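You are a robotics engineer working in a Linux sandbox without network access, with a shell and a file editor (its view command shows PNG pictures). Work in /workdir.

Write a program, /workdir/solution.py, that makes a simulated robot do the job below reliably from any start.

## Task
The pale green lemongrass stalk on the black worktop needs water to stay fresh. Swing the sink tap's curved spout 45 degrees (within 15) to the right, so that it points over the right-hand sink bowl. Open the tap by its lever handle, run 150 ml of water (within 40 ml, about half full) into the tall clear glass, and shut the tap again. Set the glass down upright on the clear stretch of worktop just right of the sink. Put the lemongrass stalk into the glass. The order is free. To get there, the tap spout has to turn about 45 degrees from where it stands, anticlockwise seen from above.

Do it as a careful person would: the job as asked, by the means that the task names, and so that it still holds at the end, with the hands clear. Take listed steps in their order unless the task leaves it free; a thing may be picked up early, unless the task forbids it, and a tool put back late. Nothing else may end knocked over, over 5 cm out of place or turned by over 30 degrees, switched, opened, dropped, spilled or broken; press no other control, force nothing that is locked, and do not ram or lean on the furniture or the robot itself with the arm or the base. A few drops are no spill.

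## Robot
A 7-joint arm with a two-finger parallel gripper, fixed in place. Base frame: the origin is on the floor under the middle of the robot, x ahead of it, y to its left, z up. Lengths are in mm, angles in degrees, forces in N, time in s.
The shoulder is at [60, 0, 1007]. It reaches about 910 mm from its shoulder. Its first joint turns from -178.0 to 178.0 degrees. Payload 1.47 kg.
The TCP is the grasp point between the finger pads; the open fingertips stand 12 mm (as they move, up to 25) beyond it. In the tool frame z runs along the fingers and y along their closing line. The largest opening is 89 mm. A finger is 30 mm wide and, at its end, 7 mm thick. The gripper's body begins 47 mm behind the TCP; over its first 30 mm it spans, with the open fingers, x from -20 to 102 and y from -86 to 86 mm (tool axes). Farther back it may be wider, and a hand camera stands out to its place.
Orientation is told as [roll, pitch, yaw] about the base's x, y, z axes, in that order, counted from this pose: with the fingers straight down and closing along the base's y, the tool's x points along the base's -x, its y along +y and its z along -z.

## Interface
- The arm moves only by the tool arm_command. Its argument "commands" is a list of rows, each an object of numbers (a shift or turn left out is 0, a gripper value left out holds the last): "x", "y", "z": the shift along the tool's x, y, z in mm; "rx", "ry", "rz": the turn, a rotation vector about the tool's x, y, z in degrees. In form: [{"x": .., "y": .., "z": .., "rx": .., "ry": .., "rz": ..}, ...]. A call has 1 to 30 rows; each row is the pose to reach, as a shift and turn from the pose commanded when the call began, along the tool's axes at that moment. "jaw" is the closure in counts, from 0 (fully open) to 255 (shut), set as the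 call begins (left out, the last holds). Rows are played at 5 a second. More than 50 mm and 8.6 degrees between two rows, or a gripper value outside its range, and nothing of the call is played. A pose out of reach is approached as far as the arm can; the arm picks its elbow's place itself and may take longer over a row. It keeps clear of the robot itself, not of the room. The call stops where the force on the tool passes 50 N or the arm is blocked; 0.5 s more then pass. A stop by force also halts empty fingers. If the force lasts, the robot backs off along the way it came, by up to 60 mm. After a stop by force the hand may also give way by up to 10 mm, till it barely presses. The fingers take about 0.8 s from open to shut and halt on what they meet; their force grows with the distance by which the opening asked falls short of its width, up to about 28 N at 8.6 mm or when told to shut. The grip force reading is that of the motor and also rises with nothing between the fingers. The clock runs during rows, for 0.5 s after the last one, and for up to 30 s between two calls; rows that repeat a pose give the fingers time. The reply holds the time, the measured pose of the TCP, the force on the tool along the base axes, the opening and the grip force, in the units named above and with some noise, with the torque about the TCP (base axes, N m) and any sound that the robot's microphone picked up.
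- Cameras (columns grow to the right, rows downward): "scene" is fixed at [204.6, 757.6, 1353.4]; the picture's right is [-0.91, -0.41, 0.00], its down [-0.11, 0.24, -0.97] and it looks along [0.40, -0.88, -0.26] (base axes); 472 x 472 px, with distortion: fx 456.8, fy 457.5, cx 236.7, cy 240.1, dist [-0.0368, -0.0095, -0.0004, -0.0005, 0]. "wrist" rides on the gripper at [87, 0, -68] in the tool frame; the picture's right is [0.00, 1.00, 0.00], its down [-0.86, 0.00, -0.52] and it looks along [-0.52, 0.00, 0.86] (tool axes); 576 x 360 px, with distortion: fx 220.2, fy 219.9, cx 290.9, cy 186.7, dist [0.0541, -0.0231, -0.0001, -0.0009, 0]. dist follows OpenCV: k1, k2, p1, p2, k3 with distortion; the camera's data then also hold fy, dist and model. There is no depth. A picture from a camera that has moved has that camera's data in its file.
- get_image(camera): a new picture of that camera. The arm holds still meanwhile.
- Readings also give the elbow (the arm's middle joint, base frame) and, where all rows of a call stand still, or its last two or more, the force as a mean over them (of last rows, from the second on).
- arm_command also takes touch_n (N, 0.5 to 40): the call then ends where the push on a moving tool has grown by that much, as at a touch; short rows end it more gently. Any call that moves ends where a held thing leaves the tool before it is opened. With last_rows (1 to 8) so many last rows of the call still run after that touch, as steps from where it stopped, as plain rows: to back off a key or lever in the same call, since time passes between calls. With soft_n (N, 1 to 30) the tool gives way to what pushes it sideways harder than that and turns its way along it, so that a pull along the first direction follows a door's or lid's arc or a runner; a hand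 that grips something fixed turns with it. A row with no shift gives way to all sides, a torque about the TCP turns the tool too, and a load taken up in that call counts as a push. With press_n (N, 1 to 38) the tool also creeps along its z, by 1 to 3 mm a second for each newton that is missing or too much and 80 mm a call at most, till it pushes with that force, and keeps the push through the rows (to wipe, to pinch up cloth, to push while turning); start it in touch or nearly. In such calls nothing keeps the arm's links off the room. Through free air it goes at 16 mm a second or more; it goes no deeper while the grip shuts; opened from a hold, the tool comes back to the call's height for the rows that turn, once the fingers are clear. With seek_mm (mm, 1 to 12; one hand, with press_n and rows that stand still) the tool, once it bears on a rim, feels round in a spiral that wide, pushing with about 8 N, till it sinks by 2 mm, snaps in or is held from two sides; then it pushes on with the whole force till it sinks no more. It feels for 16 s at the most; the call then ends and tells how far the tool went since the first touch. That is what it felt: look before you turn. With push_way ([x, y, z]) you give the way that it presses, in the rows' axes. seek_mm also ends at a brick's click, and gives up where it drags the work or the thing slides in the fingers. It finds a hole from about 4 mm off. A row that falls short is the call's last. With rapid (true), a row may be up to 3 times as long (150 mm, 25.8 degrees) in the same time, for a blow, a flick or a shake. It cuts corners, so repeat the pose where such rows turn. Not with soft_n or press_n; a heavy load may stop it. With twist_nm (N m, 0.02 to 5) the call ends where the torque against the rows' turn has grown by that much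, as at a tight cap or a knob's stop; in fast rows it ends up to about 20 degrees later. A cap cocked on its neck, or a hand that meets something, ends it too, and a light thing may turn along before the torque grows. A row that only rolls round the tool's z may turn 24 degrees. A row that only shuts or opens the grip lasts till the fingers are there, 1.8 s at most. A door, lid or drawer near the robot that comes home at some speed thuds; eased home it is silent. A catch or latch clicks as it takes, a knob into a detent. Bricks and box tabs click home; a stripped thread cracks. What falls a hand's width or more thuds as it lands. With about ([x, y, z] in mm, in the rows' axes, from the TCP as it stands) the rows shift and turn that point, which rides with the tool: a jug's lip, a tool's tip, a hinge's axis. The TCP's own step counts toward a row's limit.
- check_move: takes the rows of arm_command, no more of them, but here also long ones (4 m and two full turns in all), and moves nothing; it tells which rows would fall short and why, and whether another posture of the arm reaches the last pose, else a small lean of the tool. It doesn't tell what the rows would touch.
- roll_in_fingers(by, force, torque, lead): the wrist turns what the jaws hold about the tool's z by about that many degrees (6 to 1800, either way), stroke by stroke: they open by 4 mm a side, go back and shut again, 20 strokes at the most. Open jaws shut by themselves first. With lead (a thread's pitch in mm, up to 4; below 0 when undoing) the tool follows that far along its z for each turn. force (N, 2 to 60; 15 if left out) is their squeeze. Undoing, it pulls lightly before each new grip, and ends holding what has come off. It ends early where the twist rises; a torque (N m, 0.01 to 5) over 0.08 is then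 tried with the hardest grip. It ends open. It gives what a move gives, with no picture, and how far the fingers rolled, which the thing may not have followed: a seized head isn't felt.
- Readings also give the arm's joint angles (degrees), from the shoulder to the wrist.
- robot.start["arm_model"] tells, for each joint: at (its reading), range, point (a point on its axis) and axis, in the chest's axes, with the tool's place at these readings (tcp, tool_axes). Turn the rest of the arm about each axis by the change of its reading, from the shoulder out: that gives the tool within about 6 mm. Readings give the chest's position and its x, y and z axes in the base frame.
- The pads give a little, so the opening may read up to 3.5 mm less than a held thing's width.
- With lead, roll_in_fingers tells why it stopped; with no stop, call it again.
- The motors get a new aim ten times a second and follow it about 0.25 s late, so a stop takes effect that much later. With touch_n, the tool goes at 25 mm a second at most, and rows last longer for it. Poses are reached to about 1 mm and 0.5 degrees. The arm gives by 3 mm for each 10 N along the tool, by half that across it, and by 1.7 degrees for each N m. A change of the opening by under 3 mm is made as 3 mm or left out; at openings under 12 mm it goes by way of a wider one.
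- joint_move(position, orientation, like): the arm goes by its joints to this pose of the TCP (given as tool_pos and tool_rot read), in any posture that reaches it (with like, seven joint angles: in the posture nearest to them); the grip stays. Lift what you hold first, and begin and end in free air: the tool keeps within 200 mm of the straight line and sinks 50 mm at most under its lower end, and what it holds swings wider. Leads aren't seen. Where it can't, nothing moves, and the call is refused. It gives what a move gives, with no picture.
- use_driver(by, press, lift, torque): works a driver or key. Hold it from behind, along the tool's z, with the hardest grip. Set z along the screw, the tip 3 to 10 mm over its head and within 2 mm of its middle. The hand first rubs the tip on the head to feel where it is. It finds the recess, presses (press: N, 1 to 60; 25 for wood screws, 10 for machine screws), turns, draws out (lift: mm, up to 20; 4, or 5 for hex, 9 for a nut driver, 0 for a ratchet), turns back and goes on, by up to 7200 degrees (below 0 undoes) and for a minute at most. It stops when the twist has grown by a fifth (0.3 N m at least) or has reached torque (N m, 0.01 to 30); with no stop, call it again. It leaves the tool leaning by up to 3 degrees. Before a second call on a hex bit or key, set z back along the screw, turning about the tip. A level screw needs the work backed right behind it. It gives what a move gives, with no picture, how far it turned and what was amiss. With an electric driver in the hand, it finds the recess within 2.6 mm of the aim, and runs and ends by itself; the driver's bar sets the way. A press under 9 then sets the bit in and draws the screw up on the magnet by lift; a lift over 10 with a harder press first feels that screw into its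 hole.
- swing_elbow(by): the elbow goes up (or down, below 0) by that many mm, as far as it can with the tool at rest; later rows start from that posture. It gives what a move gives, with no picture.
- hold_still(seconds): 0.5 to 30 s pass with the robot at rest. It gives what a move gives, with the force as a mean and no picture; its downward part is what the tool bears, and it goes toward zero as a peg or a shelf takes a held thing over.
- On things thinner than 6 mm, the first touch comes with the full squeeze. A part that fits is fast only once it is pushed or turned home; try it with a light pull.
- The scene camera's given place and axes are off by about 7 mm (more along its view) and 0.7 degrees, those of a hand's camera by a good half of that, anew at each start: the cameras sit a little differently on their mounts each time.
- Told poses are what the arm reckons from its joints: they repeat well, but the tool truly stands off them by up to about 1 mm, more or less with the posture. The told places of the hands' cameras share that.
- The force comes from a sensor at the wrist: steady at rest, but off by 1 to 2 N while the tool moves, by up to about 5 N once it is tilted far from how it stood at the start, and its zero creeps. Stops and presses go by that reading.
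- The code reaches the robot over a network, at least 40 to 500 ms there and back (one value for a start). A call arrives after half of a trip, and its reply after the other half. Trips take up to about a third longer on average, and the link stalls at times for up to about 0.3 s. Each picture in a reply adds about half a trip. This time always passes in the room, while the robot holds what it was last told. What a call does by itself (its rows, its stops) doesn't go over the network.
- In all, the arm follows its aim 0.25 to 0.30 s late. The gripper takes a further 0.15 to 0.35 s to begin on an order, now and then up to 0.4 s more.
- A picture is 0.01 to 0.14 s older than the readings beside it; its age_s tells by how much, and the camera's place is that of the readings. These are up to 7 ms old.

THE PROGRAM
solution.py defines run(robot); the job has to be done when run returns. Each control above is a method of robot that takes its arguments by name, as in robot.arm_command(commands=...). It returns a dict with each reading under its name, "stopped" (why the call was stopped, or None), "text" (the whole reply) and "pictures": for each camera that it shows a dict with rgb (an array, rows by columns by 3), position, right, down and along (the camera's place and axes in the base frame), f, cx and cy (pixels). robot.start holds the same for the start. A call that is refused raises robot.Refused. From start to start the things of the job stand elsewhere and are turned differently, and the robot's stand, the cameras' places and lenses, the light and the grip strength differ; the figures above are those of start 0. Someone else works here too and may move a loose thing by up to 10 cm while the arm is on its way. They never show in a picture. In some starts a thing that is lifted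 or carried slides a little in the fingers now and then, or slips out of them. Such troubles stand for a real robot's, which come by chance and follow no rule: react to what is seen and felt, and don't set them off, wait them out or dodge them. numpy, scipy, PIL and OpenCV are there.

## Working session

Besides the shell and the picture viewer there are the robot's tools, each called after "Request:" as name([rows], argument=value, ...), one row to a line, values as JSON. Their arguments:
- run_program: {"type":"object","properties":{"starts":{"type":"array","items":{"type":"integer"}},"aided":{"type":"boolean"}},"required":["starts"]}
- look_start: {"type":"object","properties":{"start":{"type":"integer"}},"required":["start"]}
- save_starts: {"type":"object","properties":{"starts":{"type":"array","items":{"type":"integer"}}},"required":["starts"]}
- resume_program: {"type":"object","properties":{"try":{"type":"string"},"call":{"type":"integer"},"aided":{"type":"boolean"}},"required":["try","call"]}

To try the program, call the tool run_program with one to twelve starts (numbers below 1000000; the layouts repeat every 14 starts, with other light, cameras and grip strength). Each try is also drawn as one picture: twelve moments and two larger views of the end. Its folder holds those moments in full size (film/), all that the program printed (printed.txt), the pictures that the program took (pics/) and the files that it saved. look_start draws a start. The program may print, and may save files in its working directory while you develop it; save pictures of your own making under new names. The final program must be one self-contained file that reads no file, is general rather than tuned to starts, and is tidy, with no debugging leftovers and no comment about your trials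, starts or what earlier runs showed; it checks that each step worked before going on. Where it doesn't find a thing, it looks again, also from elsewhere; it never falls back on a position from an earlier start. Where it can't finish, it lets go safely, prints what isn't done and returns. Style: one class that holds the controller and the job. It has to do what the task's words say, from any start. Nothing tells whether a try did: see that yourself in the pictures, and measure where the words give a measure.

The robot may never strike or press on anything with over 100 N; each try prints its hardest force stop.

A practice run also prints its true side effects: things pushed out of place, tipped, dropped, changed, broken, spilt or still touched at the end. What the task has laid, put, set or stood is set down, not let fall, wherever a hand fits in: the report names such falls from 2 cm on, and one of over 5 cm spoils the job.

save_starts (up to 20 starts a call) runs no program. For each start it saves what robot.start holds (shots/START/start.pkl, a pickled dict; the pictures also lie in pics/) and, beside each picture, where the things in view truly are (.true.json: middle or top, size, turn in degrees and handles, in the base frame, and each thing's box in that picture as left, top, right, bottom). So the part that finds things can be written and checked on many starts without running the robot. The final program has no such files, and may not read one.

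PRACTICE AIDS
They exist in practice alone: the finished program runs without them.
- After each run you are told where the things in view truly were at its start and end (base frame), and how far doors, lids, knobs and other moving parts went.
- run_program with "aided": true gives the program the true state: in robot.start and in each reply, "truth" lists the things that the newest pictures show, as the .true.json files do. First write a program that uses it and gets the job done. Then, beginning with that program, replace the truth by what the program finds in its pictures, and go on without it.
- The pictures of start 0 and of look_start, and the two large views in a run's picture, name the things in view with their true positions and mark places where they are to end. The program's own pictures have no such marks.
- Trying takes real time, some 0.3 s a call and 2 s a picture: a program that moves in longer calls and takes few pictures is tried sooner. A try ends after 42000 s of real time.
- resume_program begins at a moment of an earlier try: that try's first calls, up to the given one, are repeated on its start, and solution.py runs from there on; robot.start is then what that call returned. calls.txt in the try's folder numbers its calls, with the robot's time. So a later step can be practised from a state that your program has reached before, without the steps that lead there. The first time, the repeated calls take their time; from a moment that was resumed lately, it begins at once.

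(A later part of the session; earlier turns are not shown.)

View /workdir/tmp/m.png

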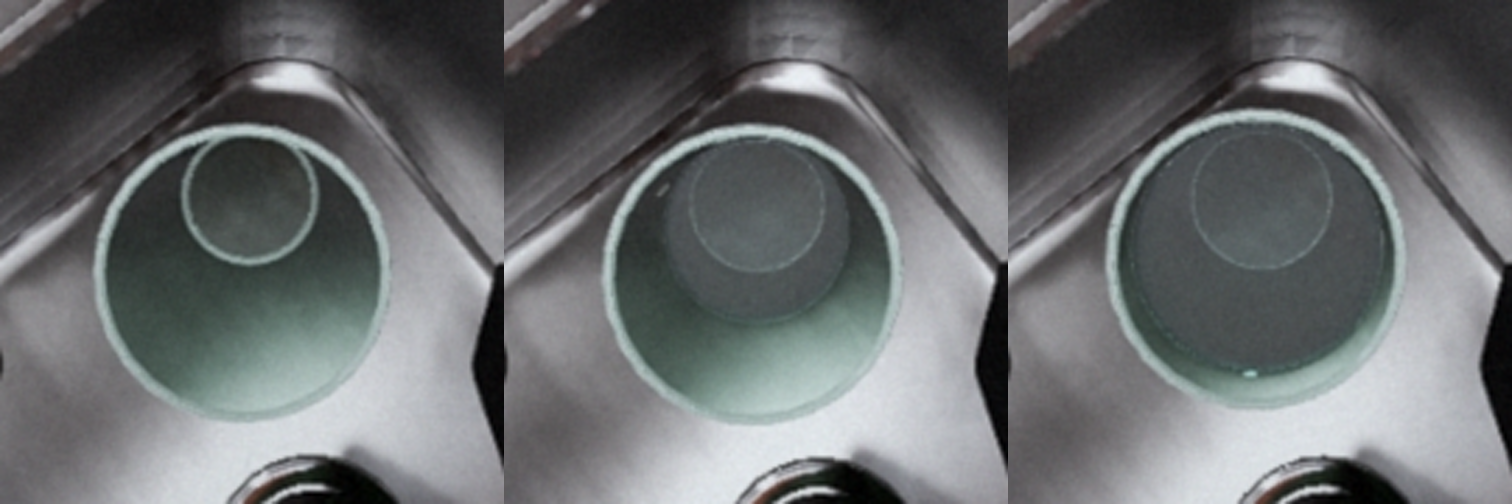

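```bash
cd /workdir && wc -l dev/main.py && sed -n 1,420p dev/main.py
```

```text
927 dev/main.py
"""Swing the tap's spout, half fill the glass, set it on the worktop and stand the lemongrass in it.

Lengths are in mm, angles in degrees, forces in N. The hand is posed by its TCP, a heading (the side its
camera is on, seen from above), a tilt (how far the fingers lean that way from straight down) and a roll
(how far they lean to the left of it).
"""
import itertools

import cv2
import numpy as np
from scipy import ndimage, optimize
from scipy.spatial import cKDTree
from scipy.spatial.transform import Rotation

UP = np.array([0.0, 0.0, 1.0])
TOOL_DOWN = np.diag([-1.0, 1.0, -1.0])

# The arm and the hand.
SHOULDER = np.array([60.0, 0.0, 1007.0])
WRIST_BEHIND, WRIST_ASIDE, WRIST_REACH = 247.0, 76.0, 640.0
WRIST_TURN = 167.0
OPEN, JAW_COUNTS = 88.8, 2.85
ROW, SETTLED = 0.2, 0.36

# The sink unit, measured from the tap's axis: x toward the wall, y to the left.
WORKTOP_Z, BOWL_Z = 870.0, 700.0
SINK_X, SINK_Y, SINK_Z = (-459.4, 49.2), (-540.0, 376.0), 871.3
BOWL_X, BOWL_Y = (-420.0, -50.0), (-500.0, -90.0)
WORKTOP_FRONT = -530.0
STRETCH_MIDDLE, STRETCH_HALF = (-310.0, -732.0), (130.0, 100.0)
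SPOUT_RADIUS, SPOUT_GRIP_Z, SPOUT_WIDTH, ARCH_Z = 190.0, 1110.0, 26.0, 1137.0
LEVER_Y, LEVER_AXIS_Z, LEVER_GRIP, LEVER_ARM, LEVER_WIDTH = -65.0, 922.0, 78.0, 88.0, 12.0
FLOW_PER_DEGREE, LEVER_PLAY = 2.75, 4.0

# The glass (its bright rings as radius and height) and the stalk.
GLASS_HEIGHT, GLASS_RADIUS, GLASS_FLOOR = 125.0, 36.0, 12.0
GLASS_RINGS = ((34.8, 123.7), (27.8, 10.5))
STALK_LENGTH, STALK_WIDTH = 220.0, 13.0
STALK_OPENING, STALK_DEPTH = 36.0, 21.0
WATER_WEIGHT = 0.00981

# The job.
SPOUT_GOAL, LEVER_GOAL, WATER_GOAL = 50.0, 14.0, 150.0
GLASS_GRIP = GLASS_HEIGHT - 20.0
STALK_ELEVATION = 76.0
TRAVEL_Z = 1120.0
BOWL_FRONT, BOWL_ENTRY, BOWL_HEADING = (-345.0, -230.0), (-258.0, -284.0), 52.0
SINK_VIEWS = (((430.0, 60.0, 1200.0), 5.0, 42.0), ((380.0, -150.0, 1220.0), 0.0, 40.0), ((380.0, 250.0, 1220.0), 0.0, 40.0))
WORKTOP_VIEWS = ((-330.0, -600.0, -30.0), (-300.0, -800.0, -40.0), (-470.0, -770.0, -75.0), (-470.0, -640.0, -45.0))


class Trouble(Exception):
    """A step did not work."""


def level(heading):
    """The level unit vector of a heading."""
    a = np.radians(heading)
    return np.stack([np.cos(a), np.sin(a), 0.0 * a], -1)


def at_height(point, z):
    return np.array([point[0], point[1], z], float)


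def bearing(point):
    """The heading from the shoulder to a point."""
    return float(np.degrees(np.arctan2(point[1] - SHOULDER[1], point[0] - SHOULDER[0])))


def wrap(angle):
    return (angle + 180.0) % 360.0 - 180.0


def apart(a, b):
    """The level distance between points."""
    return np.linalg.norm((np.asarray(a) - b)[..., :2], axis=-1)


def tool_axes(heading, tilt, roll=0.0):
    """The tool's x, y and z as columns."""
    turn = Rotation.from_euler("yxz", [tilt, -roll, heading + 180.0], degrees=True)
    return turn.as_matrix() @ TOOL_DOWN


def reachable(point, *angles, spare=0.0):
    fingers = tool_axes(*angles)[:, 2]
    arm = point - WRIST_BEHIND * fingers - SHOULDER
    along = arm @ fingers
    return np.hypot(np.linalg.norm(arm - along * fingers) - WRIST_ASIDE, along) < WRIST_REACH - spare


def within_reach(point, *angles):
    """The point, drawn in toward the shoulder as far as is needed to reach it."""
    point = np.array(point, float)
    for _ in range(100):
        if reachable(point, *angles, spare=12.0):
            break
        point = point - 4.0 * level(bearing(point))
    return point


def fingertip(opening):
    """How far the fingertips stand beyond the TCP."""
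    return 24.5 - 13.0 * (opening / OPEN) ** 2.4


def hand_points(opening):
    """Points on the outside of the fingers, the gripper, its camera and the wrist, in the tool frame."""
    half = opening / 2
    knuckle = 52.0 + 0.77 * half
    boxes = [((-15, 15), (-half - 14, half + 14), (-25, 0, fingertip(opening))),
             ((-7, 7), (-knuckle, knuckle), (-65, -45)),
             ((-26, 0, 26), (-50, 0, 50), (-50, -100)),
             ((-58,), (-20, 20), (-85, -125)),
             ((60, 85, 110), (-22, 22), (-68, -105)),
             ((-40, 0, 40), (-42, 0, 42), (-150, -200, -250))]
    return np.array([p for box in boxes for p in itertools.product(*box)], float)


def sample(image, pixels):
    """An image's values at pixel places of any shape."""
    flat = np.clip(pixels, -9, 9999).reshape(-1, 2).astype(np.float32)
    count = len(flat)
    flat = np.resize(flat, (-(-count // 1024), 1024, 2))
    values = cv2.remap(image, flat, None, cv2.INTER_LINEAR, borderMode=cv2.BORDER_CONSTANT)
    return values.reshape(-1, *image.shape[2:])[:count].reshape(pixels.shape[:-1] + image.shape[2:])


def plane(middle, half, step, z):
    """A square grid of points at a height."""
    ticks = np.arange(-half, half + step / 2, step)
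    x, y = np.meshgrid(middle[0] + ticks, middle[1] + ticks, indexing="ij")
    return np.stack([x, y, np.full_like(x, z)], -1)


class LemongrassJob:
    """The controller and the job."""

    def __init__(self, robot):
        self.robot = robot
        self.reading = robot.start
        self.pos, self.axes = self.measured()
        self.heading, self.tilt, self.roll = bearing(self.pos) - robot.start["joint angles"][6], 0.0, 0.0
        self.mount = np.zeros(6)
        self.balance = np.ones(3, np.float32)
        self.sink = None
        self.views = []
        self.clutter = None
        self.glass = None
        self.glass_tilt = None
        self.stalk = None
        self.held = None
        self.spout = 0.0
        self.empty_weight = None
        self.water = 0.0
        self.poured = 0.0
        self.flow = 0.0
        self.lag = 0.0
        self.tap_open = False

    # ------------------------------------------------------------------ seeing

    def picture(self, shot):
        """A wrist picture with its camera, the tool's pose and a mask of what the hand does not hide."""
        tcp, tool = self.measured()
        view = {"rgb": np.asarray(shot["rgb"], np.float32), "origin": np.array(shot["position"], float),
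                "axes": np.array([shot["right"], shot["down"], shot["along"]], float),
                "focal": np.array([shot["f"], shot.get("fy", shot["f"])]), "centre": np.array([shot["cx"], shot["cy"]]),
                "dist": np.array(shot.get("dist", np.zeros(5)), float),
                "tcp": tcp, "tool": tool, "opening": self.reading["gripper_width"]}
        view["grey"] = view["rgb"].mean(2)
        self.mask_hand(view)
        return view

    def look(self):
        return self.picture(self.robot.get_image(camera="wrist")["pictures"]["wrist"])

    def mask_hand(self, view, margin=2.0):
        half = view["opening"] / 2
        clear = np.ones(view["grey"].shape, np.float32)
        tip = fingertip(view["opening"]) + margin
        for side in (-1, 1):
            finger = itertools.product((-16, 16), (side * (half - margin), side * (half + 12 + margin)), (tip, -25))
            knuckle = itertools.product((-16, 16), (side * (half - 12), side * (half + 45)), (-20, -45))
            for part in (finger, knuckle):
                corners = self.project(view, view["tcp"] + np.array(list(part), float) @ view["tool"].T)
                cv2.fillConvexPoly(clear, cv2.convexHull(corners.astype(np.int32)), 0.0)
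        view["clear"] = clear

    def project(self, view, points, mount=None):
        """Pixel places of points, seen by the camera as it truly sits on its mount."""
        mount = self.mount if mount is None else mount
        origin = view["origin"] + mount[:3] @ view["axes"]
        axes = Rotation.from_rotvec(mount[3:], degrees=True).as_matrix().T @ view["axes"]
        seen = (points - origin) @ axes.T
        depth = np.maximum(seen[..., 2], 1.0)
        x, y = seen[..., 0] / depth, seen[..., 1] / depth
        k1, k2, p1, p2, k3 = view["dist"]
        r2 = np.minimum(x * x + y * y, 2.6)
        bend = 1 + r2 * (k1 + r2 * (k2 + r2 * k3))
        bent = np.stack([x * bend + p2 * r2 + 2 * x * (p1 * y + p2 * x) * (r2 < 2.6),
                         y * bend + p1 * r2 + 2 * y * (p1 * y + p2 * x) * (r2 < 2.6)], -1)
        return bent * view["focal"] + view["centre"]

    def colours(self, view, points):
        """White-balanced colours at points, and whether the picture shows each."""
        pixels = self.project(view, points)
        return sample(view["rgb"], pixels) * self.balance, sample(view["clear"], pixels) > 0.99

    def place(self, x, y, z, sink=None):
        """Base-frame points from places measured along the sink unit."""
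        sink = self.sink if sink is None else sink
        x, y, z = np.broadcast_arrays(x, y, z)
        return (np.array([sink[0], sink[1], 0.0]) + x[..., None] * level(sink[2])
                + y[..., None] * level(sink[2] + 90) + z[..., None] * UP)

    def along_sink(self, points):
        """The x and y of base-frame points along the sink unit."""
        offset = points - at_height(self.sink, 0.0)
        return offset @ level(self.sink[2]), offset @ level(self.sink[2] + 90)

    def sink_edges(self, sink):
        """Points on the sink's outline, the edges' directions, and the ways to their bright side."""
        xs, ys = np.linspace(SINK_X[0] + 35, SINK_X[1] - 35, 24), np.linspace(SINK_Y[0] + 35, SINK_Y[1] - 35, 36)
        sides = [(SINK_X[0], ys, 0), (SINK_X[1], ys, 180), (xs, SINK_Y[0], 90), (xs, SINK_Y[1], 270)]
        points = [self.place(x, y, SINK_Z, sink) for x, y, _ in sides]
        inward = np.concatenate([np.tile(level(sink[2] + side[2]), (len(p), 1)) for side, p in zip(sides, points)])
        return np.concatenate(points), np.cross(inward, UP), inward

    @staticmethod
    def finger_edges(view):
        """The same for the outline of the open fingers."""
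        inner = view["opening"] / 2
        edges = []
        for side in (-1, 1):
            edges += [((15.1, side * (inner + y), 10.8), (0, 1, 0), (0, 0, 1)) for y in np.linspace(3, 6, 5)]
            edges += [((x, side * inner, 10.9), (1, 0, 0), (0, -side, 0)) for x in np.linspace(-11, 11, 8)]
            edges += [((-14.2, side * inner, z), (0, 0, 1), (0, -side, 0)) for z in np.linspace(-16, 7, 8)]
            edges += [((15.1, side * (inner + 7.3), z), (0, 0, 1), (0, side, 0)) for z in np.linspace(-3, 9, 8)]
        points, along, bright = np.array(edges, float).transpose(1, 0, 2) @ view["tool"].T
        return points + view["tcp"], along, bright

    def match_edges(self, view, edges, span):
        """For each point of an outline: whether a dark-to-bright step is near it, its pixel, and its normal."""
        points, along, bright = edges
        pixels = self.project(view, points)
        tangent = self.project(view, points + along) - pixels
        normal = tangent[:, ::-1] * [1, -1] / (np.linalg.norm(tangent, axis=1, keepdims=True) + 1e-9)
        normal *= np.sign(((self.project(view, points + bright) - pixels) * normal).sum(1, keepdims=True))
        steps = np.arange(-span, span + 0.01, 0.25)
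        trials = pixels[:, None] + steps[:, None] * normal[:, None]
        rise = sample(view["grey"], trials + normal[:, None]) - sample(view["grey"], trials - normal[:, None])
        rise = ndimage.gaussian_filter1d(rise, 2, axis=1)
        best = rise.argmax(1)
        inside = ((pixels > span + 2) & (pixels < np.array(view["grey"].shape[::-1]) - span - 3)).all(1)
        found = inside & (rise.max(1) > 15) & (best > 0) & (best < len(steps) - 1)
        return found, trials[np.arange(len(best)), best], normal

    def calibrate_on_fingers(self):
        """A first guess of the camera's shift on its mount, from where the dark fingers show."""
        ticks = np.arange(-16.0, 16.1, 2.0)
        shifts = np.array(list(itertools.product(ticks, repeat=3)))
        score = 0.0
        for view in self.views:
            points, _, bright = self.finger_edges(view)
            moved = points - (shifts @ view["axes"])[:, None]
            outside, inside = (sample(view["grey"], self.project(view, moved + gap * bright, np.zeros(6)))
                               for gap in (1.5, -1.5))
            score = score + np.clip(outside - inside, -60, 150).mean(1)
        self.mount = np.r_[shifts[score.argmax()], 0.0, 0.0, 0.0]
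        for view in self.views:
            self.mask_hand(view)

    def search_sink(self):
        """The rough place and turn of the sink, whose steel outline is bright on the black worktop."""
        step, best = 5.0, (0.0, None)
        for turn in np.arange(-12.0, 12.1, 1.5):
            x, y = np.meshgrid(np.arange(-50, 1300, step), np.arange(-900, 1100, step), indexing="ij")
            grid = self.place(x, y, SINK_Z, (0.0, 0.0, turn))
            length, width = round((SINK_X[1] - SINK_X[0]) / step), round((SINK_Y[1] - SINK_Y[0]) / step)
            score = 0.0
            for view in self.views:
                rgb, shown = self.colours(view, grid)
                light = np.log(rgb.mean(2) + 10)
                for axis, (size, other) in enumerate(((length, width), (width, length))):
                    rise = np.clip(np.roll(light, -2, axis) - np.roll(light, 2, axis), -0.7, 0.7)
                    rise = rise * np.roll(shown, -2, axis) * np.roll(shown, 2, axis)
                    side = other * ndimage.uniform_filter1d(rise, other, 1 - axis, mode="constant", origin=-(other // 2))
                    score = score + side - np.roll(side, -size, axis)
            score = score[:-length, :-width] / (1.4 * (length + width) * len(self.views))
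            i, j = np.unravel_index(score.argmax(), score.shape)
            if score[i, j] > best[0]:
                tap = self.place(x[i, j] - SINK_X[0], y[i, j] - SINK_Y[0], 0.0, (0.0, 0.0, turn))
                best = (score[i, j], np.array([tap[0], tap[1], turn]))
        return best[1] if best[0] > 0.25 else None

    def fit_sink(self):
        """Fit the sink's place and the camera's mount together; tells whether the outline truly fits."""
        fingers = [self.finger_edges(view) for view in self.views]
        for span in (7.0, 4.0, 2.5, 2.5):
            marks = []
            for view, finger in zip(self.views, fingers):
                outline = self.sink_edges(self.sink)
                found, pixels, normal = self.match_edges(view, outline, span)
                found &= sample(view["clear"], self.project(view, outline[0])) > 0.99
                marks.append((view, None, found, pixels, normal))
                marks.append((view, finger[0], *self.match_edges(view, finger, span)))

            def misfit(guess):
                outline = self.sink_edges(guess[6:])[0]
                errors = [((self.project(view, outline if points is None else points, guess[:6]) - pixels) * normal).sum(1)[found]
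                          for view, points, found, pixels, normal in marks]
                return np.concatenate(errors + [guess[:6] * [0.1, 0.1, 0.1, 1.5, 1.5, 1.5]])

            fit = optimize.least_squares(misfit, np.r_[self.mount, self.sink], loss="cauchy", f_scale=0.7)
            self.mount, self.sink = fit.x[:6], fit.x[6:]
        for view in self.views:
            self.mask_hand(view)
        steel = [self.colours(view, self.place(-12.0, np.linspace(-400, -130, 40), SINK_Z)) for view in self.views]
        steel = np.concatenate([rgb[shown] for rgb, shown in steel]) / self.balance
        if len(steel):
            tint = np.median(steel / steel.mean(1, keepdims=True).clip(1), axis=0)
            self.balance = (1 / tint).astype(np.float32)
        return sum(found.sum() for _, points, found, _, _ in marks if points is None) > 80 and np.median(np.abs(fit.fun)) < 0.8

    def ring_scores(self, view, centres, radius):
        """How well a thin pale ring shows round each centre (0 to 1), and how much of it is in sight."""
        spokes = level(np.arange(0.0, 360.0, 10.0))
        gap = 2.0 + 1.6 * np.linalg.norm(centres.reshape(-1, 3).mean(0) - view["origin"]) / view["focal"][0]
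        ring, shown = self.colours(view, centres[..., None, :] + radius * spokes)
        contrast = np.inf
        for side in (-gap, gap):
            beside, also = self.colours(view, centres[..., None, :] + (radius + side) * spokes)
            step = ring - beside
            contrast = np.minimum(contrast, np.abs(step.mean(-1)) + 1.5 * np.abs(step[..., 1] - step[..., 0]))
            shown &= also
        pale = (ring[..., 1] > 70) & (ring[..., 1] > 1.02 * ring[..., 0]) & (ring[..., 2] > 0.85 * ring[..., 1])
        score = (np.tanh(contrast / 40) * pale * shown).sum(-1) / np.maximum(shown.sum(-1), len(spokes) / 2)
        return score, shown.mean(-1)

    def glass_scores(self, views, feet):
        total, weight = 0.0, 0.0
        for view in views:
            for (radius, height), share in zip(GLASS_RINGS, (1.0, 0.4)):
                score, shown = self.ring_scores(view, feet + height * UP, radius)
                total, weight = total + share * score, weight + share * (shown > 0.3)
        return total / np.maximum(weight, 1.0)

    def find_glass(self, views, near, spread):
        """The foot of the upright glass within spread of a place, or None."""
        feet = plane(near, spread, 3.0, near[2])
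        rough = 0.0
        for view in views:
            rgb, shown = self.colours(view, plane(near, spread + 45, 3.0, near[2] + GLASS_RINGS[0][1]))
            green = rgb[..., 1] + 2 * (rgb[..., 1] - rgb[..., 0]).clip(-30, 30)
            ridge = np.clip(green - ndimage.median_filter(green, 7), -10, 40) * shown
            ring = np.abs(np.linalg.norm(plane((0, 0), 45, 3.0, 0.0), axis=-1) - GLASS_RINGS[0][0]) < 2.0
            rough = rough + cv2.matchTemplate(ridge.astype(np.float32), ring.astype(np.float32), cv2.TM_CCORR)
        peaks = np.argwhere(rough == ndimage.maximum_filter(rough, 7))
        peaks = peaks[np.argsort(-rough[tuple(peaks.T)])[:10]]
        best, foot = 0.0, None
        for peak in peaks:
            guess = feet[tuple(peak)]
            for half, step in ((4.5, 1.5), (1.5, 0.5)):
                trials = plane(guess, half, step, near[2]).reshape(-1, 3)
                scores = self.glass_scores(views, trials)
                guess = trials[scores.argmax()]
            if scores.max() > best:
                best, foot = scores.max(), guess
        self.score = best
        return foot if best > 0.3 else None

    @staticmethod
    def stalk_coloured(rgb):
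        red, green, blue = np.moveaxis(rgb, -1, 0)
        return (green > 60) & (blue < 0.88 * green) & (red < 1.03 * green) & (red > 0.78 * green)

    def find_stalk(self, view, near, spread):
        """The thick and the thin end of the stalk where it lies in full sight, or None."""
        grid = plane(near, spread, 1.5, WORKTOP_Z + STALK_WIDTH / 2)
        rgb, shown = self.colours(view, grid)
        mask = self.stalk_coloured(ndimage.gaussian_filter(rgb, (0.8, 0.8, 0))) & shown
        mask = ndimage.binary_opening(mask & ~ndimage.binary_dilation(ndimage.binary_opening(mask, np.ones((15, 15))), iterations=4), np.ones((2, 2)))
        labels, count = ndimage.label(mask)
        sizes = np.bincount(labels.ravel())[1:]
        for label in np.argsort(-sizes)[:4]:
            points = grid[labels == label + 1]
            if len(points) < 120:
                break
            for _ in range(2):
                middle = points.mean(0)
                way = np.linalg.svd(points - middle, full_matrices=False)[2][0]
                offset = grid[mask] - middle
                points = grid[mask][(np.abs(offset @ np.cross(UP, way)) < 9) & (np.abs(offset @ way) < STALK_LENGTH)]
            ends = self.measure_stalk(view, middle, way)
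            if ends is not None:
                return ends
        return None

    def measure_stalk(self, view, middle, way):
        """The stalk's ends along a line, thick end first, if a stalk of the right length lies there."""
        along, across = np.arange(-STALK_LENGTH, STALK_LENGTH, 1.0), np.arange(-14.0, 14.1, 0.25)
        aside = np.cross(UP, way)
        rgb, shown = self.colours(view, middle + along[:, None, None] * way + across[:, None] * aside)
        core = np.abs(across) < 2.6
        on = self.stalk_coloured(ndimage.gaussian_filter1d(rgb[:, core].mean(1), 1.0, axis=0)) & shown[:, core].all(1)
        runs, count = ndimage.label(ndimage.binary_closing(on, np.ones(25)))
        if not count:
            return None
        rows = np.flatnonzero(runs == np.bincount(runs)[1:].argmax() + 1)
        if abs(len(rows) - STALK_LENGTH) > 14 or on[rows].mean() < 0.7:
            return None
        body = rows[10:-10]
        green = rgb[body, :, 1]
        plain = shown[body].all(1) & (green[:, [0, 10, -11, -1]].max(1) < 0.65 * green[:, core].mean(1))
        yellow = (green - rgb[body, :, 2]).clip(0)
        rise = ndimage.gaussian_filter1d(np.where(plain[:, None], green, 2 * yellow), (3.0), axis=1, order=1)
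        left, right = across[rise[:, across < 0].argmax(1)], across[across > 0][rise[:, across > 0].argmin(1)]
        use = plain if min(plain[:80].sum(), plain[-80:].sum()) > 25 else np.ones(len(body), bool)
```

```bash
cd /workdir && sed -n 420,900p dev/main.py
```

```text
        use = plain if min(plain[:80].sum(), plain[-80:].sum()) > 25 else np.ones(len(body), bool)
        first, last = use & (np.arange(len(body)) < 80), use & (np.arange(len(body)) >= len(body) - 80)
        taper = np.median((right - left)[last]) - np.median((right - left)[first])
        line = np.polyfit([along[body][first].mean(), along[body][last].mean()],
                          [np.median((right + left)[first]) / 2, np.median((right + left)[last]) / 2], 1)
        stations = along[rows].mean() + np.array([-0.5, 0.5]) * STALK_LENGTH
        ends = middle + stations[:, None] * way + np.polyval(line, stations)[:, None] * aside
        self.taper, self.length = taper, len(rows)
        return ends[::-1] if taper > 0 else ends

    def map_clutter(self):
        """Points that things on the worktop may fill: those that no picture shows bare black worktop behind."""
        x, y, z = np.meshgrid(np.arange(WORKTOP_FRONT + 10, 110, 10.0), np.arange(SINK_Y[0] - 640, SINK_Y[0], 10.0),
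                              np.arange(WORKTOP_Z + 30, WORKTOP_Z + 215, 12.0), indexing="ij")
        points = self.place(x, y, z)
        bare, covered = np.zeros(x.shape, bool), np.zeros(x.shape, int)
        for view in self.views:
            rgb, shown = self.colours(view, points)
            rays = points - view["origin"]
            behind_x, behind_y = self.along_sink(view["origin"] + rays * (WORKTOP_Z - view["origin"][2]) / rays[..., 2:])
            shown &= (behind_x > WORKTOP_FRONT + 5) & (behind_y < SINK_Y[0] - 5)
            light = rgb.max(-1)
            dark = (light < 0.45 * np.percentile(view["grey"], 92)) & (light - rgb.min(-1) < 14 + 0.2 * light)
            bare |= shown & dark
            covered += shown & ~dark
        filled = ndimage.binary_opening(~bare & (covered >= 2), np.ones((2, 2, 2)))
        labels, _ = ndimage.label(filled)
        standing = np.setdiff1d(labels[:, :, :3], [0])
        points = points[np.isin(labels, standing)]
        if self.glass is not None:
            points = points[np.linalg.norm((points - self.glass)[:, :2], axis=1) > GLASS_RADIUS + 10]
        self.clutter = cKDTree(np.vstack([points, self.place(*np.meshgrid([125.0], np.arange(-1200, 0, 10.0), np.arange(880, 1400, 10.0))).reshape(-1, 3)]))

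    # ------------------------------------------------------------------ moving

    def measured(self):
        """The TCP and the tool's axes as last read."""
        turn = Rotation.from_euler("xyz", self.reading["tool_rot"], degrees=True)
        return np.array(self.reading["tool_pos"], float), turn.as_matrix() @ TOOL_DOWN

    def play(self, poses, opening=None, touch=None, coupled=False):
        """Play (position, heading, tilt, roll) poses as one call; tells whether a touch ended it."""
        rows = []
        for pos, *angles in poses:
            turn = Rotation.from_matrix(self.axes.T @ tool_axes(*angles)).as_rotvec(degrees=True)
            rows.append(dict(zip(("x", "y", "z", "rx", "ry", "rz"), np.r_[(pos - self.pos) @ self.axes, turn].tolist())))
        options = {} if touch is None else {"touch_n": touch}
        if opening is not None:
            options["jaw"] = round(min(255.0, (OPEN - opening) * JAW_COUNTS))
        self.reading = self.robot.arm_command(commands=rows, **options)
        stopped = self.reading["stopped"]
        self.track(poses, coupled and not stopped)
        if self.held and self.reading["gripper_width"] < self.held[1] - 2.5:
            name, self.held = self.held[0], None
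            raise Trouble(f"{name} slipped out of the fingers")
        if stopped and not (touch and "as was asked" in stopped):
            raise Trouble(stopped)
        if "out of reach" in self.reading["text"] and np.linalg.norm(self.measured()[0] - poses[-1][0]) > 6:
            raise Trouble("a pose was out of reach")
        return bool(stopped)

    def track(self, poses, coupled=False):
        """Take up the pose that the arm has come to; a hand coupled to something stiff keeps the one commanded."""
        pos, axes = self.measured()
        turns = [np.degrees(Rotation.from_matrix(axes.T @ tool_axes(*pose[1:])).magnitude()) for pose in poses]
        nearest = len(poses) - 1 if coupled else np.argmin(turns)
        self.heading, self.tilt, self.roll = poses[nearest][1:]
        self.pos = poses[-1][0] if coupled else pos
        self.axes = tool_axes(*poses[nearest][1:]) if coupled or turns[nearest] < 1.5 else axes

    def pose_at(self, pos):
        """A pose with the hand turned as it is now."""
        return pos, self.heading, self.tilt, self.roll

    def rise(self, z, step=40.0):
        """Go up to a height, drawing in where the arm would not reach."""
        if self.pos[2] < z - 5:
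            self.move(within_reach(*self.pose_at(at_height(self.pos, z))), step=step)

    def move(self, pos, heading=None, tilt=None, roll=None, step=40.0, opening=None, touch=None):
        """Go straight to a pose, easing in and out, by step mm a row; tells whether a touch ended it."""
        start = np.r_[self.pos, self.heading, self.tilt, self.roll]
        way = np.r_[pos, [old if new is None else new for old, new in zip(start[3:], (heading, tilt, roll))]] - start
        count = int(max(np.linalg.norm(way[:3]) / step, np.linalg.norm(way[3:]) / min(7.0, step / 5)))
        count += 1 if touch else 3
        pace = np.ones(count) if touch else np.minimum(np.minimum(np.arange(1, count + 1), np.arange(count, 0, -1)), 3)
        poses = [(p[:3], *p[3:]) for p in start + np.outer(np.cumsum(pace) / pace.sum(), way)]
        return any(self.play(poses[first:first + 24], opening, touch) for first in range(0, count, 24))

    def travel(self, pos, heading, tilt, opening):
        """Take the empty hand to a pose, over the top of what stands on the worktop."""
        if apart(pos, self.pos) > 25 or abs(heading - self.heading) > 20:
            self.rise(TRAVEL_Z)
            self.jump(within_reach(at_height(pos, max(pos[2], TRAVEL_Z)), heading, tilt), heading, tilt)
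        if np.linalg.norm(pos - self.pos) > 2 or abs(opening - self.reading["gripper_width"]) > 3:
            self.move(pos, heading, tilt, 0.0, opening=opening)

    def jump(self, pos, heading, tilt):
        """Go to a pose in free air by the joints, into an upright posture; by way of an easier pose if need be."""
        for ease in (0.0, 1.0, 2.0):
            pose = (pos + 25 * ease * UP, heading, tilt - 12 * ease * (tilt > 40), 0.0)
            turn = Rotation.from_matrix(tool_axes(*pose[1:]) @ TOOL_DOWN).as_euler("xyz", degrees=True)
            like = [bearing(pos), 0.0, 0.0, 110.0, 0.0, 70.0 - 1.3 * pose[2], bearing(pos) - heading]
            try:
                self.reading = self.robot.joint_move(position=pose[0].tolist(), orientation=turn.tolist(), like=like)
            except self.robot.Refused:
                continue
            self.track([pose])
            if self.reading["stopped"]:
                raise Trouble(self.reading["stopped"])
            break
        if ease:
            self.move(pos, heading, tilt, 0.0)

    def set_jaws(self, opening, coupled=False):
        """Drive the fingers to an opening; gives the width that they come to."""
        self.play([self.pose_at(self.pos)] * 4, opening, coupled=coupled)
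        return self.reading["gripper_width"]

    def grip(self, name, width, opening=0.0):
        """Close on a thing and make sure that it is there."""
        found = self.set_jaws(opening, coupled=True)
        if not width - 5.5 < found < width + 3 or found < opening + 1.5:
            raise Trouble(f"{name} is not between the fingers")
        return name, found

    def release(self, opening):
        self.held = None
        self.set_jaws(opening)

    def weigh(self):
        """The weight on the hand; the reading settles anew at each stop, so it is the mean of several."""
        middle, readings = self.pos, []
        for shift in (4.0, -4.0) * 4:
            self.play([self.pose_at(middle + shift * UP)] * 4)
            readings.append(-self.reading["mean force"][2])
        return float(np.mean(readings))

    # ------------------------------------------------------------------ planning

    def room(self, points, glass=None):
        """How far the nearest of the points is from the clutter, and from a glass."""
        gap = self.clutter.query(points.reshape(-1, 3), distance_upper_bound=100)[0].min()
        return min(gap, 100.0 if glass is None else self.room_by_glass(points, glass))

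    @staticmethod
    def room_by_glass(points, glass):
        beside, above = apart(points, glass) - GLASS_RADIUS, points[..., 2] - glass[2] - GLASS_HEIGHT
        return np.hypot(beside.clip(0), above.clip(0)).min()

    @staticmethod
    def hand_at(opening, pos, *angles):
        return pos + hand_points(opening) @ tool_axes(*angles).T

    def plan_glass_grip(self, foot, tilts):
        """The heading and tilt that hold a glass at a place on the worktop with most room to spare."""
        grip, options = foot + GLASS_GRIP * UP, []
        for turn, tilt in itertools.product(np.arange(-60.0, 61.0, 15.0), tilts):
            heading = bearing(foot) + turn
            if reachable(grip + 70 * UP, heading, tilt):
                gap = self.room(self.hand_at(OPEN, grip, heading, tilt))
                options.append((min(gap, 35.0) - 0.1 * abs(turn) - 0.3 * (tilt - tilts[0]), heading, tilt))
        return max(options, default=None)

    def stalk_grips(self):
        """The ways to grip the lying stalk; the end that is to go into the glass lies behind the hand."""
        grips = []
        for (low, high), merit in ((self.stalk, 0.0), (self.stalk[::-1], -24.0)):
            way = (high - low) / STALK_LENGTH
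            for length, tilt, lean in itertools.product((152.0, 140.0, 170.0, 190.0), (0.0, -12.0, -25.0, 12.0), (0.0, 7.0)):
                spot = low + length * way
                turn = wrap(np.degrees(np.arctan2(way[1], way[0])) - bearing(spot))
                angles = (bearing(spot) + np.clip(turn, -WRIST_TURN, WRIST_TURN), tilt, -lean * np.sign(turn))
                pos = spot - STALK_DEPTH * tool_axes(*angles)[:, 2] + (0.26 * abs(tilt) + 0.3 * lean) * UP
                if reachable(pos + 20 * UP, *angles):
                    hand = self.hand_at(STALK_OPENING, pos, *angles)
                    grips.append({"pos": pos, "angles": angles, "length": length, "hand": hand, "gap": self.room(hand),
                                  "merit": merit - 0.1 * abs(length - 152) - 0.4 * abs(tilt) - 0.8 * lean})
        return grips

    def plan_stalk_grip(self, grips, glass):
        """The best of the grips with the glass standing at a place, and its score."""
        gaps = [min(grip["gap"], self.room_by_glass(grip["hand"], glass)) for grip in grips]
        scores = [min(gap, 30.0) + grip["merit"] - 100 * (gap < 6) for gap, grip in zip(gaps, grips)]
        return (grips[int(np.argmax(scores))], max(scores)) if grips else (None, 0.0)

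    def plan_stand(self):
        """A place for the glass on the clear stretch that leaves room to pick the stalk up."""
        grips, options = self.stalk_grips(), []
        stalk = np.linspace(*self.stalk, 23)
        stalk = np.vstack([stalk, stalk - np.clip(apart(stalk[11], SHOULDER) - 620, 0, 70) * level(bearing(stalk[11]))])
        for dx, dy in itertools.product(*(np.linspace(-half, half, 9) for half in STRETCH_HALF)):
            foot = self.place(STRETCH_MIDDLE[0] + dx, STRETCH_MIDDLE[1] + dy, WORKTOP_Z)
            gap = min(apart(stalk, foot).min(), self.room(foot + np.outer([40, 80, 120], UP))) - GLASS_RADIUS
            hold = self.plan_glass_grip(foot, [self.glass_tilt]) if gap > 20 else None
            if hold:
                score = hold[0] + self.plan_stalk_grip(grips, foot)[1] + 0.5 * min(gap, 50.0) - 0.06 * np.hypot(dx, dy)
                score -= 0.2 * max(600.0 - apart(foot, SHOULDER), 0.0)
                options.append((score, hold[1], foot))
        if not options:
            raise Trouble("there is no room for the glass on the worktop")
        return max(options, key=lambda option: option[0])[1:]

    def carrying_height(self, foot, heading):
        """The lowest height of the hand at which the glass clears everything between a place and the bowl."""
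        for lift in (45.0, 90.0, 140.0):
            z = WORKTOP_Z + GLASS_GRIP + lift
            way = np.linspace(np.r_[at_height(foot, z), heading], np.r_[self.place(*BOWL_ENTRY, z), self.sink[2] + BOWL_HEADING], 25)
            hands = np.array([self.hand_at(2 * GLASS_RADIUS, pose[:3], pose[3], self.glass_tilt) for pose in way])
            if min(self.room(hands), self.room(way[:, :3] - GLASS_GRIP * UP) - GLASS_RADIUS) > 15:
                return z
        return WORKTOP_Z + GLASS_GRIP + 190.0

    # ------------------------------------------------------------------ finding

    def worktop_views(self, count=None):
        """Pictures of the worktop beside the sink, from one place after another."""
        for x, y, heading in WORKTOP_VIEWS[:count]:
            heading += self.sink[2]
            self.travel(within_reach(self.place(x, y, 1200.0), heading, 38.0), heading, 38.0, OPEN)
            yield self.look()

    def survey(self):
        """Find the sink, calibrate the camera on it, and map the worktop."""
        self.views = self.views or [self.picture(self.robot.start["pictures"]["wrist"])]
        for pos, heading, tilt in SINK_VIEWS:
            self.jump(np.array(pos), heading, tilt)
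            self.views.append(self.look())
            self.calibrate_on_fingers()
            self.sink = self.search_sink()
            if self.sink is not None and self.fit_sink():
                break
        else:
            self.sink = None
            raise Trouble("the sink was not found")
        views = list(self.worktop_views(3))
        self.views += views
        self.fit_sink()
        self.glass = self.find_glass(views, self.place(*STRETCH_MIDDLE, WORKTOP_Z), 360)
        self.map_clutter()

    def locate_glass(self):
        for view in self.worktop_views():
            self.glass = self.find_glass([view], self.place(*STRETCH_MIDDLE, WORKTOP_Z), 360)
            if self.glass is not None:
                return
        raise Trouble("the glass was not found")

    def locate_stalk(self):
        for view in self.worktop_views():
            self.stalk = self.find_stalk(view, self.place(*STRETCH_MIDDLE, WORKTOP_Z), 400)
            if self.stalk is not None:
                return
        raise Trouble("the lemongrass was not found")

    # ------------------------------------------------------------------ the tap

    def outlet(self, angle, z):
        """The point at a height on the line of the spout's outlet."""
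        return self.place(*(-SPOUT_RADIUS * level(angle)[:2]), z)

    def under_outlet(self, z):
        """Where the glass catches the stream and still leaves the fingers room to the bowl's corner."""
        return self.outlet(self.spout, z) - 11.0 * level(self.sink[2] + 56.0)

    def swing_spout(self):
        """Lead the spout round between the fingers, and feel that it is there at the start and the end."""
        def pose(angle):
            outlet = self.outlet(angle, SPOUT_GRIP_Z)
            return outlet, bearing(outlet), 65.0, 0.0

        pos, heading, tilt, _ = pose(self.spout)
        self.travel(pos - 90 * tool_axes(heading, tilt)[:, 2], heading, tilt, OPEN)
        self.move(pos - 45 * self.axes[:, 2])
        if self.move(pos, step=5.0, touch=8.0):
            raise Trouble("the hand met something on its way to the spout")
        self.grip("the spout", SPOUT_WIDTH)
        self.set_jaws(SPOUT_WIDTH + 8)
        self.play([pose(angle) for angle in np.linspace(self.spout, SPOUT_GOAL, 21)[1:]])
        self.spout = SPOUT_GOAL
        self.grip("the spout", SPOUT_WIDTH)
        self.release(OPEN)
        self.move(self.pos - 110 * self.axes[:, 2])

    def pull_lever(self, rest, *angles):
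        """Command the hand round the lever's arc and count the water that has run; gives the lever's angle."""
        clock, toward = self.reading["t"], -level(self.sink[2])
        arc = [rest + LEVER_GRIP * (np.sin(a) * toward + (np.cos(a) - 1) * UP) for a in np.radians(angles)]
        self.play([self.pose_at(pos) for pos in arc], coupled=True)
        angle = np.degrees(np.arcsin((self.measured()[0] - rest) @ toward / LEVER_ARM))
        flow, spent = FLOW_PER_DEGREE * max(angle - LEVER_PLAY, 0.0), self.reading["t"] - clock
        self.poured += self.flow * (spent - SETTLED) + flow * SETTLED
        self.flow, self.lag = flow, spent - ROW * len(angles) - 0.5
        return angle

    def run_water(self, amount):
        """Pull the lever, wait for an amount of water by the flow at its angle, and push it shut."""
        rod = self.place(0.0, LEVER_Y, LEVER_AXIS_Z + LEVER_GRIP)
        before, front = self.place(-235.0, LEVER_Y, 1030.0), self.place(*BOWL_FRONT, 1050.0)
        self.move(front, bearing(front))
        self.jump(before, self.sink[2] + 6.0, 75.0)
        self.move(rod - 45 * level(self.heading), opening=40.0)
        if self.move(rod, step=5.0, touch=8.0):
            raise Trouble("the hand met something on its way to the lever")
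        self.grip("the lever", LEVER_WIDTH)
        rest, goal, asked, angle = self.pos, self.poured + amount, LEVER_GOAL + 6.0, LEVER_GOAL
        try:
            angle = self.pull_lever(rest, asked / 2, asked)
            while angle < LEVER_GOAL - 3:
                if asked > LEVER_GOAL + 18:
                    raise Trouble("the lever does not open")
                asked += min(LEVER_GOAL - angle, 6.0)
                angle = self.pull_lever(rest, asked, asked)
            while goal - self.poured > 4 * self.flow > 0:
                self.pull_lever(rest, *[asked] * 5)
            wait = round(((goal - self.poured) / max(self.flow, 10.0) - self.lag - 0.55) / ROW)
            angle = self.pull_lever(rest, *[asked] * max(wait, 0), asked / 2, 0.7 * (angle - asked))
        finally:
            for push in 0.7 * (LEVER_GOAL - asked) - np.arange(1.0, 6.0):
                if angle < 0.3:
                    break
                angle = self.pull_lever(rest, push)
            self.tap_open = angle > 1.5
            self.pull_lever(rest, 0.0)
            self.release(40.0)
            self.move(before)
        if self.tap_open:
            raise Trouble("the tap does not shut")

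    # ------------------------------------------------------------------ the glass

    def in_bowl(self):
        return self.pos[2] < WORKTOP_Z + GLASS_GRIP + 20 and self.along_sink(self.pos)[1] > BOWL_Y[0]

    def enter_bowl(self, z):
        """Go down into the bowl short of the spout, and on to under the outlet."""
        if not self.held:
            front = self.place(*BOWL_FRONT, 1050.0)
            self.jump(front, bearing(front), self.glass_tilt)
        entry = self.place(*BOWL_ENTRY, self.pos[2] if self.held else 1000.0)
        self.move(entry, self.sink[2] + BOWL_HEADING, step=25.0, opening=None if self.held else OPEN)
        self.move(at_height(entry, 890.0), step=25.0)
        self.move(self.under_outlet(z), step=25.0)

    def leave_bowl(self, z):
        self.move(self.place(*BOWL_ENTRY, 890.0), step=25.0)
        self.move(self.place(*BOWL_ENTRY, z), step=25.0)

    def look_at_glass(self):
        """Look at the glass from above it; gives how far it is from where it was thought to be."""
        known, self.glass = self.glass, self.find_glass([self.look()], self.glass, 120)
        if self.glass is None:
            raise Trouble("the glass is not where it was")
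        return apart(known, self.glass)

    def grip_glass(self):
        """From above the glass, go down round its rim and grip it."""
        grip = self.glass + GLASS_GRIP * UP
        self.move(grip + 45 * UP)
        if self.move(grip, step=4.0, touch=4.0):
            self.move(grip + 70 * UP)
            raise Trouble("the fingers met the glass's rim")
        self.held = self.grip("the glass", 2 * GLASS_RADIUS - 1)

    def stand_glass(self, foot):
        """From above a place, lower the glass till it stands, let go, and see that it is there."""
        grip = foot + GLASS_GRIP * UP
        self.move(grip + 25 * UP, step=15.0)
        if not self.move(grip - 15 * UP, step=2.0, touch=2.5):
            raise Trouble("the glass found nothing to stand on")
        self.release(OPEN)
        self.move(grip + 70 * UP, step=20.0)
        self.glass = foot
        self.look_at_glass()

    def take_glass_from_worktop(self):
        if self.glass is None:
            self.locate_glass()
        for _ in range(4):
            hold = self.plan_glass_grip(self.glass, [self.glass_tilt] if self.water else [30.0, 40.0, 50.0])
            if hold is None:
                raise Trouble("the glass is out of reach")
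            _, heading, self.glass_tilt = hold
            self.travel(self.glass + (GLASS_GRIP + 70) * UP, heading, self.glass_tilt, OPEN)
            if self.look_at_glass() < 10:
                return self.grip_glass()
        raise Trouble("the glass does not stay put")

    def put_glass_under_spout(self):
        self.take_glass_from_worktop()
        self.rise(self.carrying_height(self.glass, self.heading), step=20.0)
        self.enter_bowl(BOWL_Z + GLASS_GRIP + 40)
        self.empty_weight = self.weigh()
        self.stand_glass(self.under_outlet(BOWL_Z))

    def fill_glass(self):
        """Run water into the glass and weigh it, till it holds enough; ends with the glass in the hand."""
        for _ in range(3):
            if apart(self.glass, self.outlet(self.spout, BOWL_Z)) > 19:
                raise Trouble("the glass is not under the outlet")
            self.leave_bowl(1000.0)
            share = np.clip(self.water / self.poured, 0.5, 1.5) if self.poured else 1.0
            self.run_water((WATER_GOAL - self.water) / share)
            self.enter_bowl(BOWL_Z + GLASS_GRIP + 70)
            self.look_at_glass()
            self.grip_glass()
            self.move(self.under_outlet(BOWL_Z + GLASS_GRIP + 40), step=15.0)
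            self.water = (self.weigh() - self.empty_weight) / WATER_WEIGHT
            if self.water > WATER_GOAL - 25:
                return
            self.stand_glass(self.under_outlet(BOWL_Z))
        raise Trouble("the glass does not fill")

    def set_glass_on_worktop(self):
        heading, foot = self.plan_stand()
        z = self.carrying_height(foot, heading)
        self.leave_bowl(z)
        self.move(at_height(foot, z), heading, step=25.0)
        self.stand_glass(foot)

    # ------------------------------------------------------------------ the stalk

    def take_stalk(self):
        """Pick the stalk up; gives the grip that holds it."""
        if self.stalk is None:
            self.locate_stalk()
        for attempt in range(5):
            grip, score = self.plan_stalk_grip(self.stalk_grips(), self.glass)
            if grip is None or score < -60:
                raise Trouble("the lemongrass lies where the hand cannot get at it")
            pos, (heading, tilt, roll) = grip["pos"], grip["angles"]
            hover = within_reach(pos + 90 * UP, heading, tilt)
            if attempt and apart(hover, self.pos) < 25 and abs(heading - self.heading) < 10:
                break
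            self.travel(hover, heading, tilt, 60.0)
            self.stalk = self.find_stalk(self.look(), self.stalk.mean(0), 240)
            if self.stalk is None:
                raise Trouble("the lemongrass is not where it was")
        else:
            raise Trouble("the lemongrass does not stay put")
        self.move(pos + 20 * UP, heading, tilt, roll, opening=STALK_OPENING)
        touched = self.move(pos - 8 * UP, step=1.5, touch=2.0)
        if touched and self.pos[2] > pos[2] + 3:
            raise Trouble("the fingers came down on something")
        height = self.pos[2] + 2.5 if touched else pos[2]
        self.move(at_height(pos, height + 4))
        self.move(at_height(pos, height))
        self.held = self.grip("the lemongrass", STALK_WIDTH, 8.0)
        self.stalk = None
        self.rise(940.0, step=20.0)
        self.rise(1040.0, step=25.0)
        self.move(within_reach(at_height(self.pos, 1080.0), heading, 0.0), heading, 0.0, 0.0)
        return grip

    def stand_stalk_in_glass(self):
        grip = self.take_stalk()
        tilt = STALK_ELEVATION + grip["angles"][1]
        lean = np.radians(90.0 - STALK_ELEVATION)

        def way_in(heading):
            """The hand's place with the stalk's end on the glass's floor, and the way up along the stalk."""
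            axes = tool_axes(heading, tilt)
            upward = np.sin(lean) * level(heading) + np.cos(lean) * UP
            tip = self.glass + GLASS_FLOOR * UP - 14 * level(heading)
            return tip + grip["length"] * upward - STALK_DEPTH * axes[:, 2], upward

        def merit(turn):
            heading = bearing(self.glass) + turn
            return min(self.room(self.hand_at(50.0, way_in(heading)[0], heading, tilt)), 35.0) - 0.1 * abs(turn)

        heading = bearing(self.glass) + max(np.arange(-30.0, 31.0, 15.0), key=merit)
        end, upward = way_in(heading)
        stands = [self.glass - 90 * level(heading) + side * level(heading + 90) for side in (-70, 70)]
        stand = min(stands, key=lambda pos: apart(pos, self.place(*STRETCH_MIDDLE, 0.0)))
        self.move(within_reach(at_height(stand, 1090.0), 0.0, 0.0), bearing(stand))
        self.move(at_height(stand, 1050.0 + 0.7 * grip["length"]), tilt=40.0)
        self.look_at_glass()
        end, upward = way_in(heading)
        self.jump(at_height(self.glass - 50 * level(bearing(self.glass)), self.pos[2]), bearing(self.glass), 40.0)
        self.move(end + 160 * upward, bearing(self.glass), tilt)
        self.move(end + 135 * upward, heading, step=25.0)
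```

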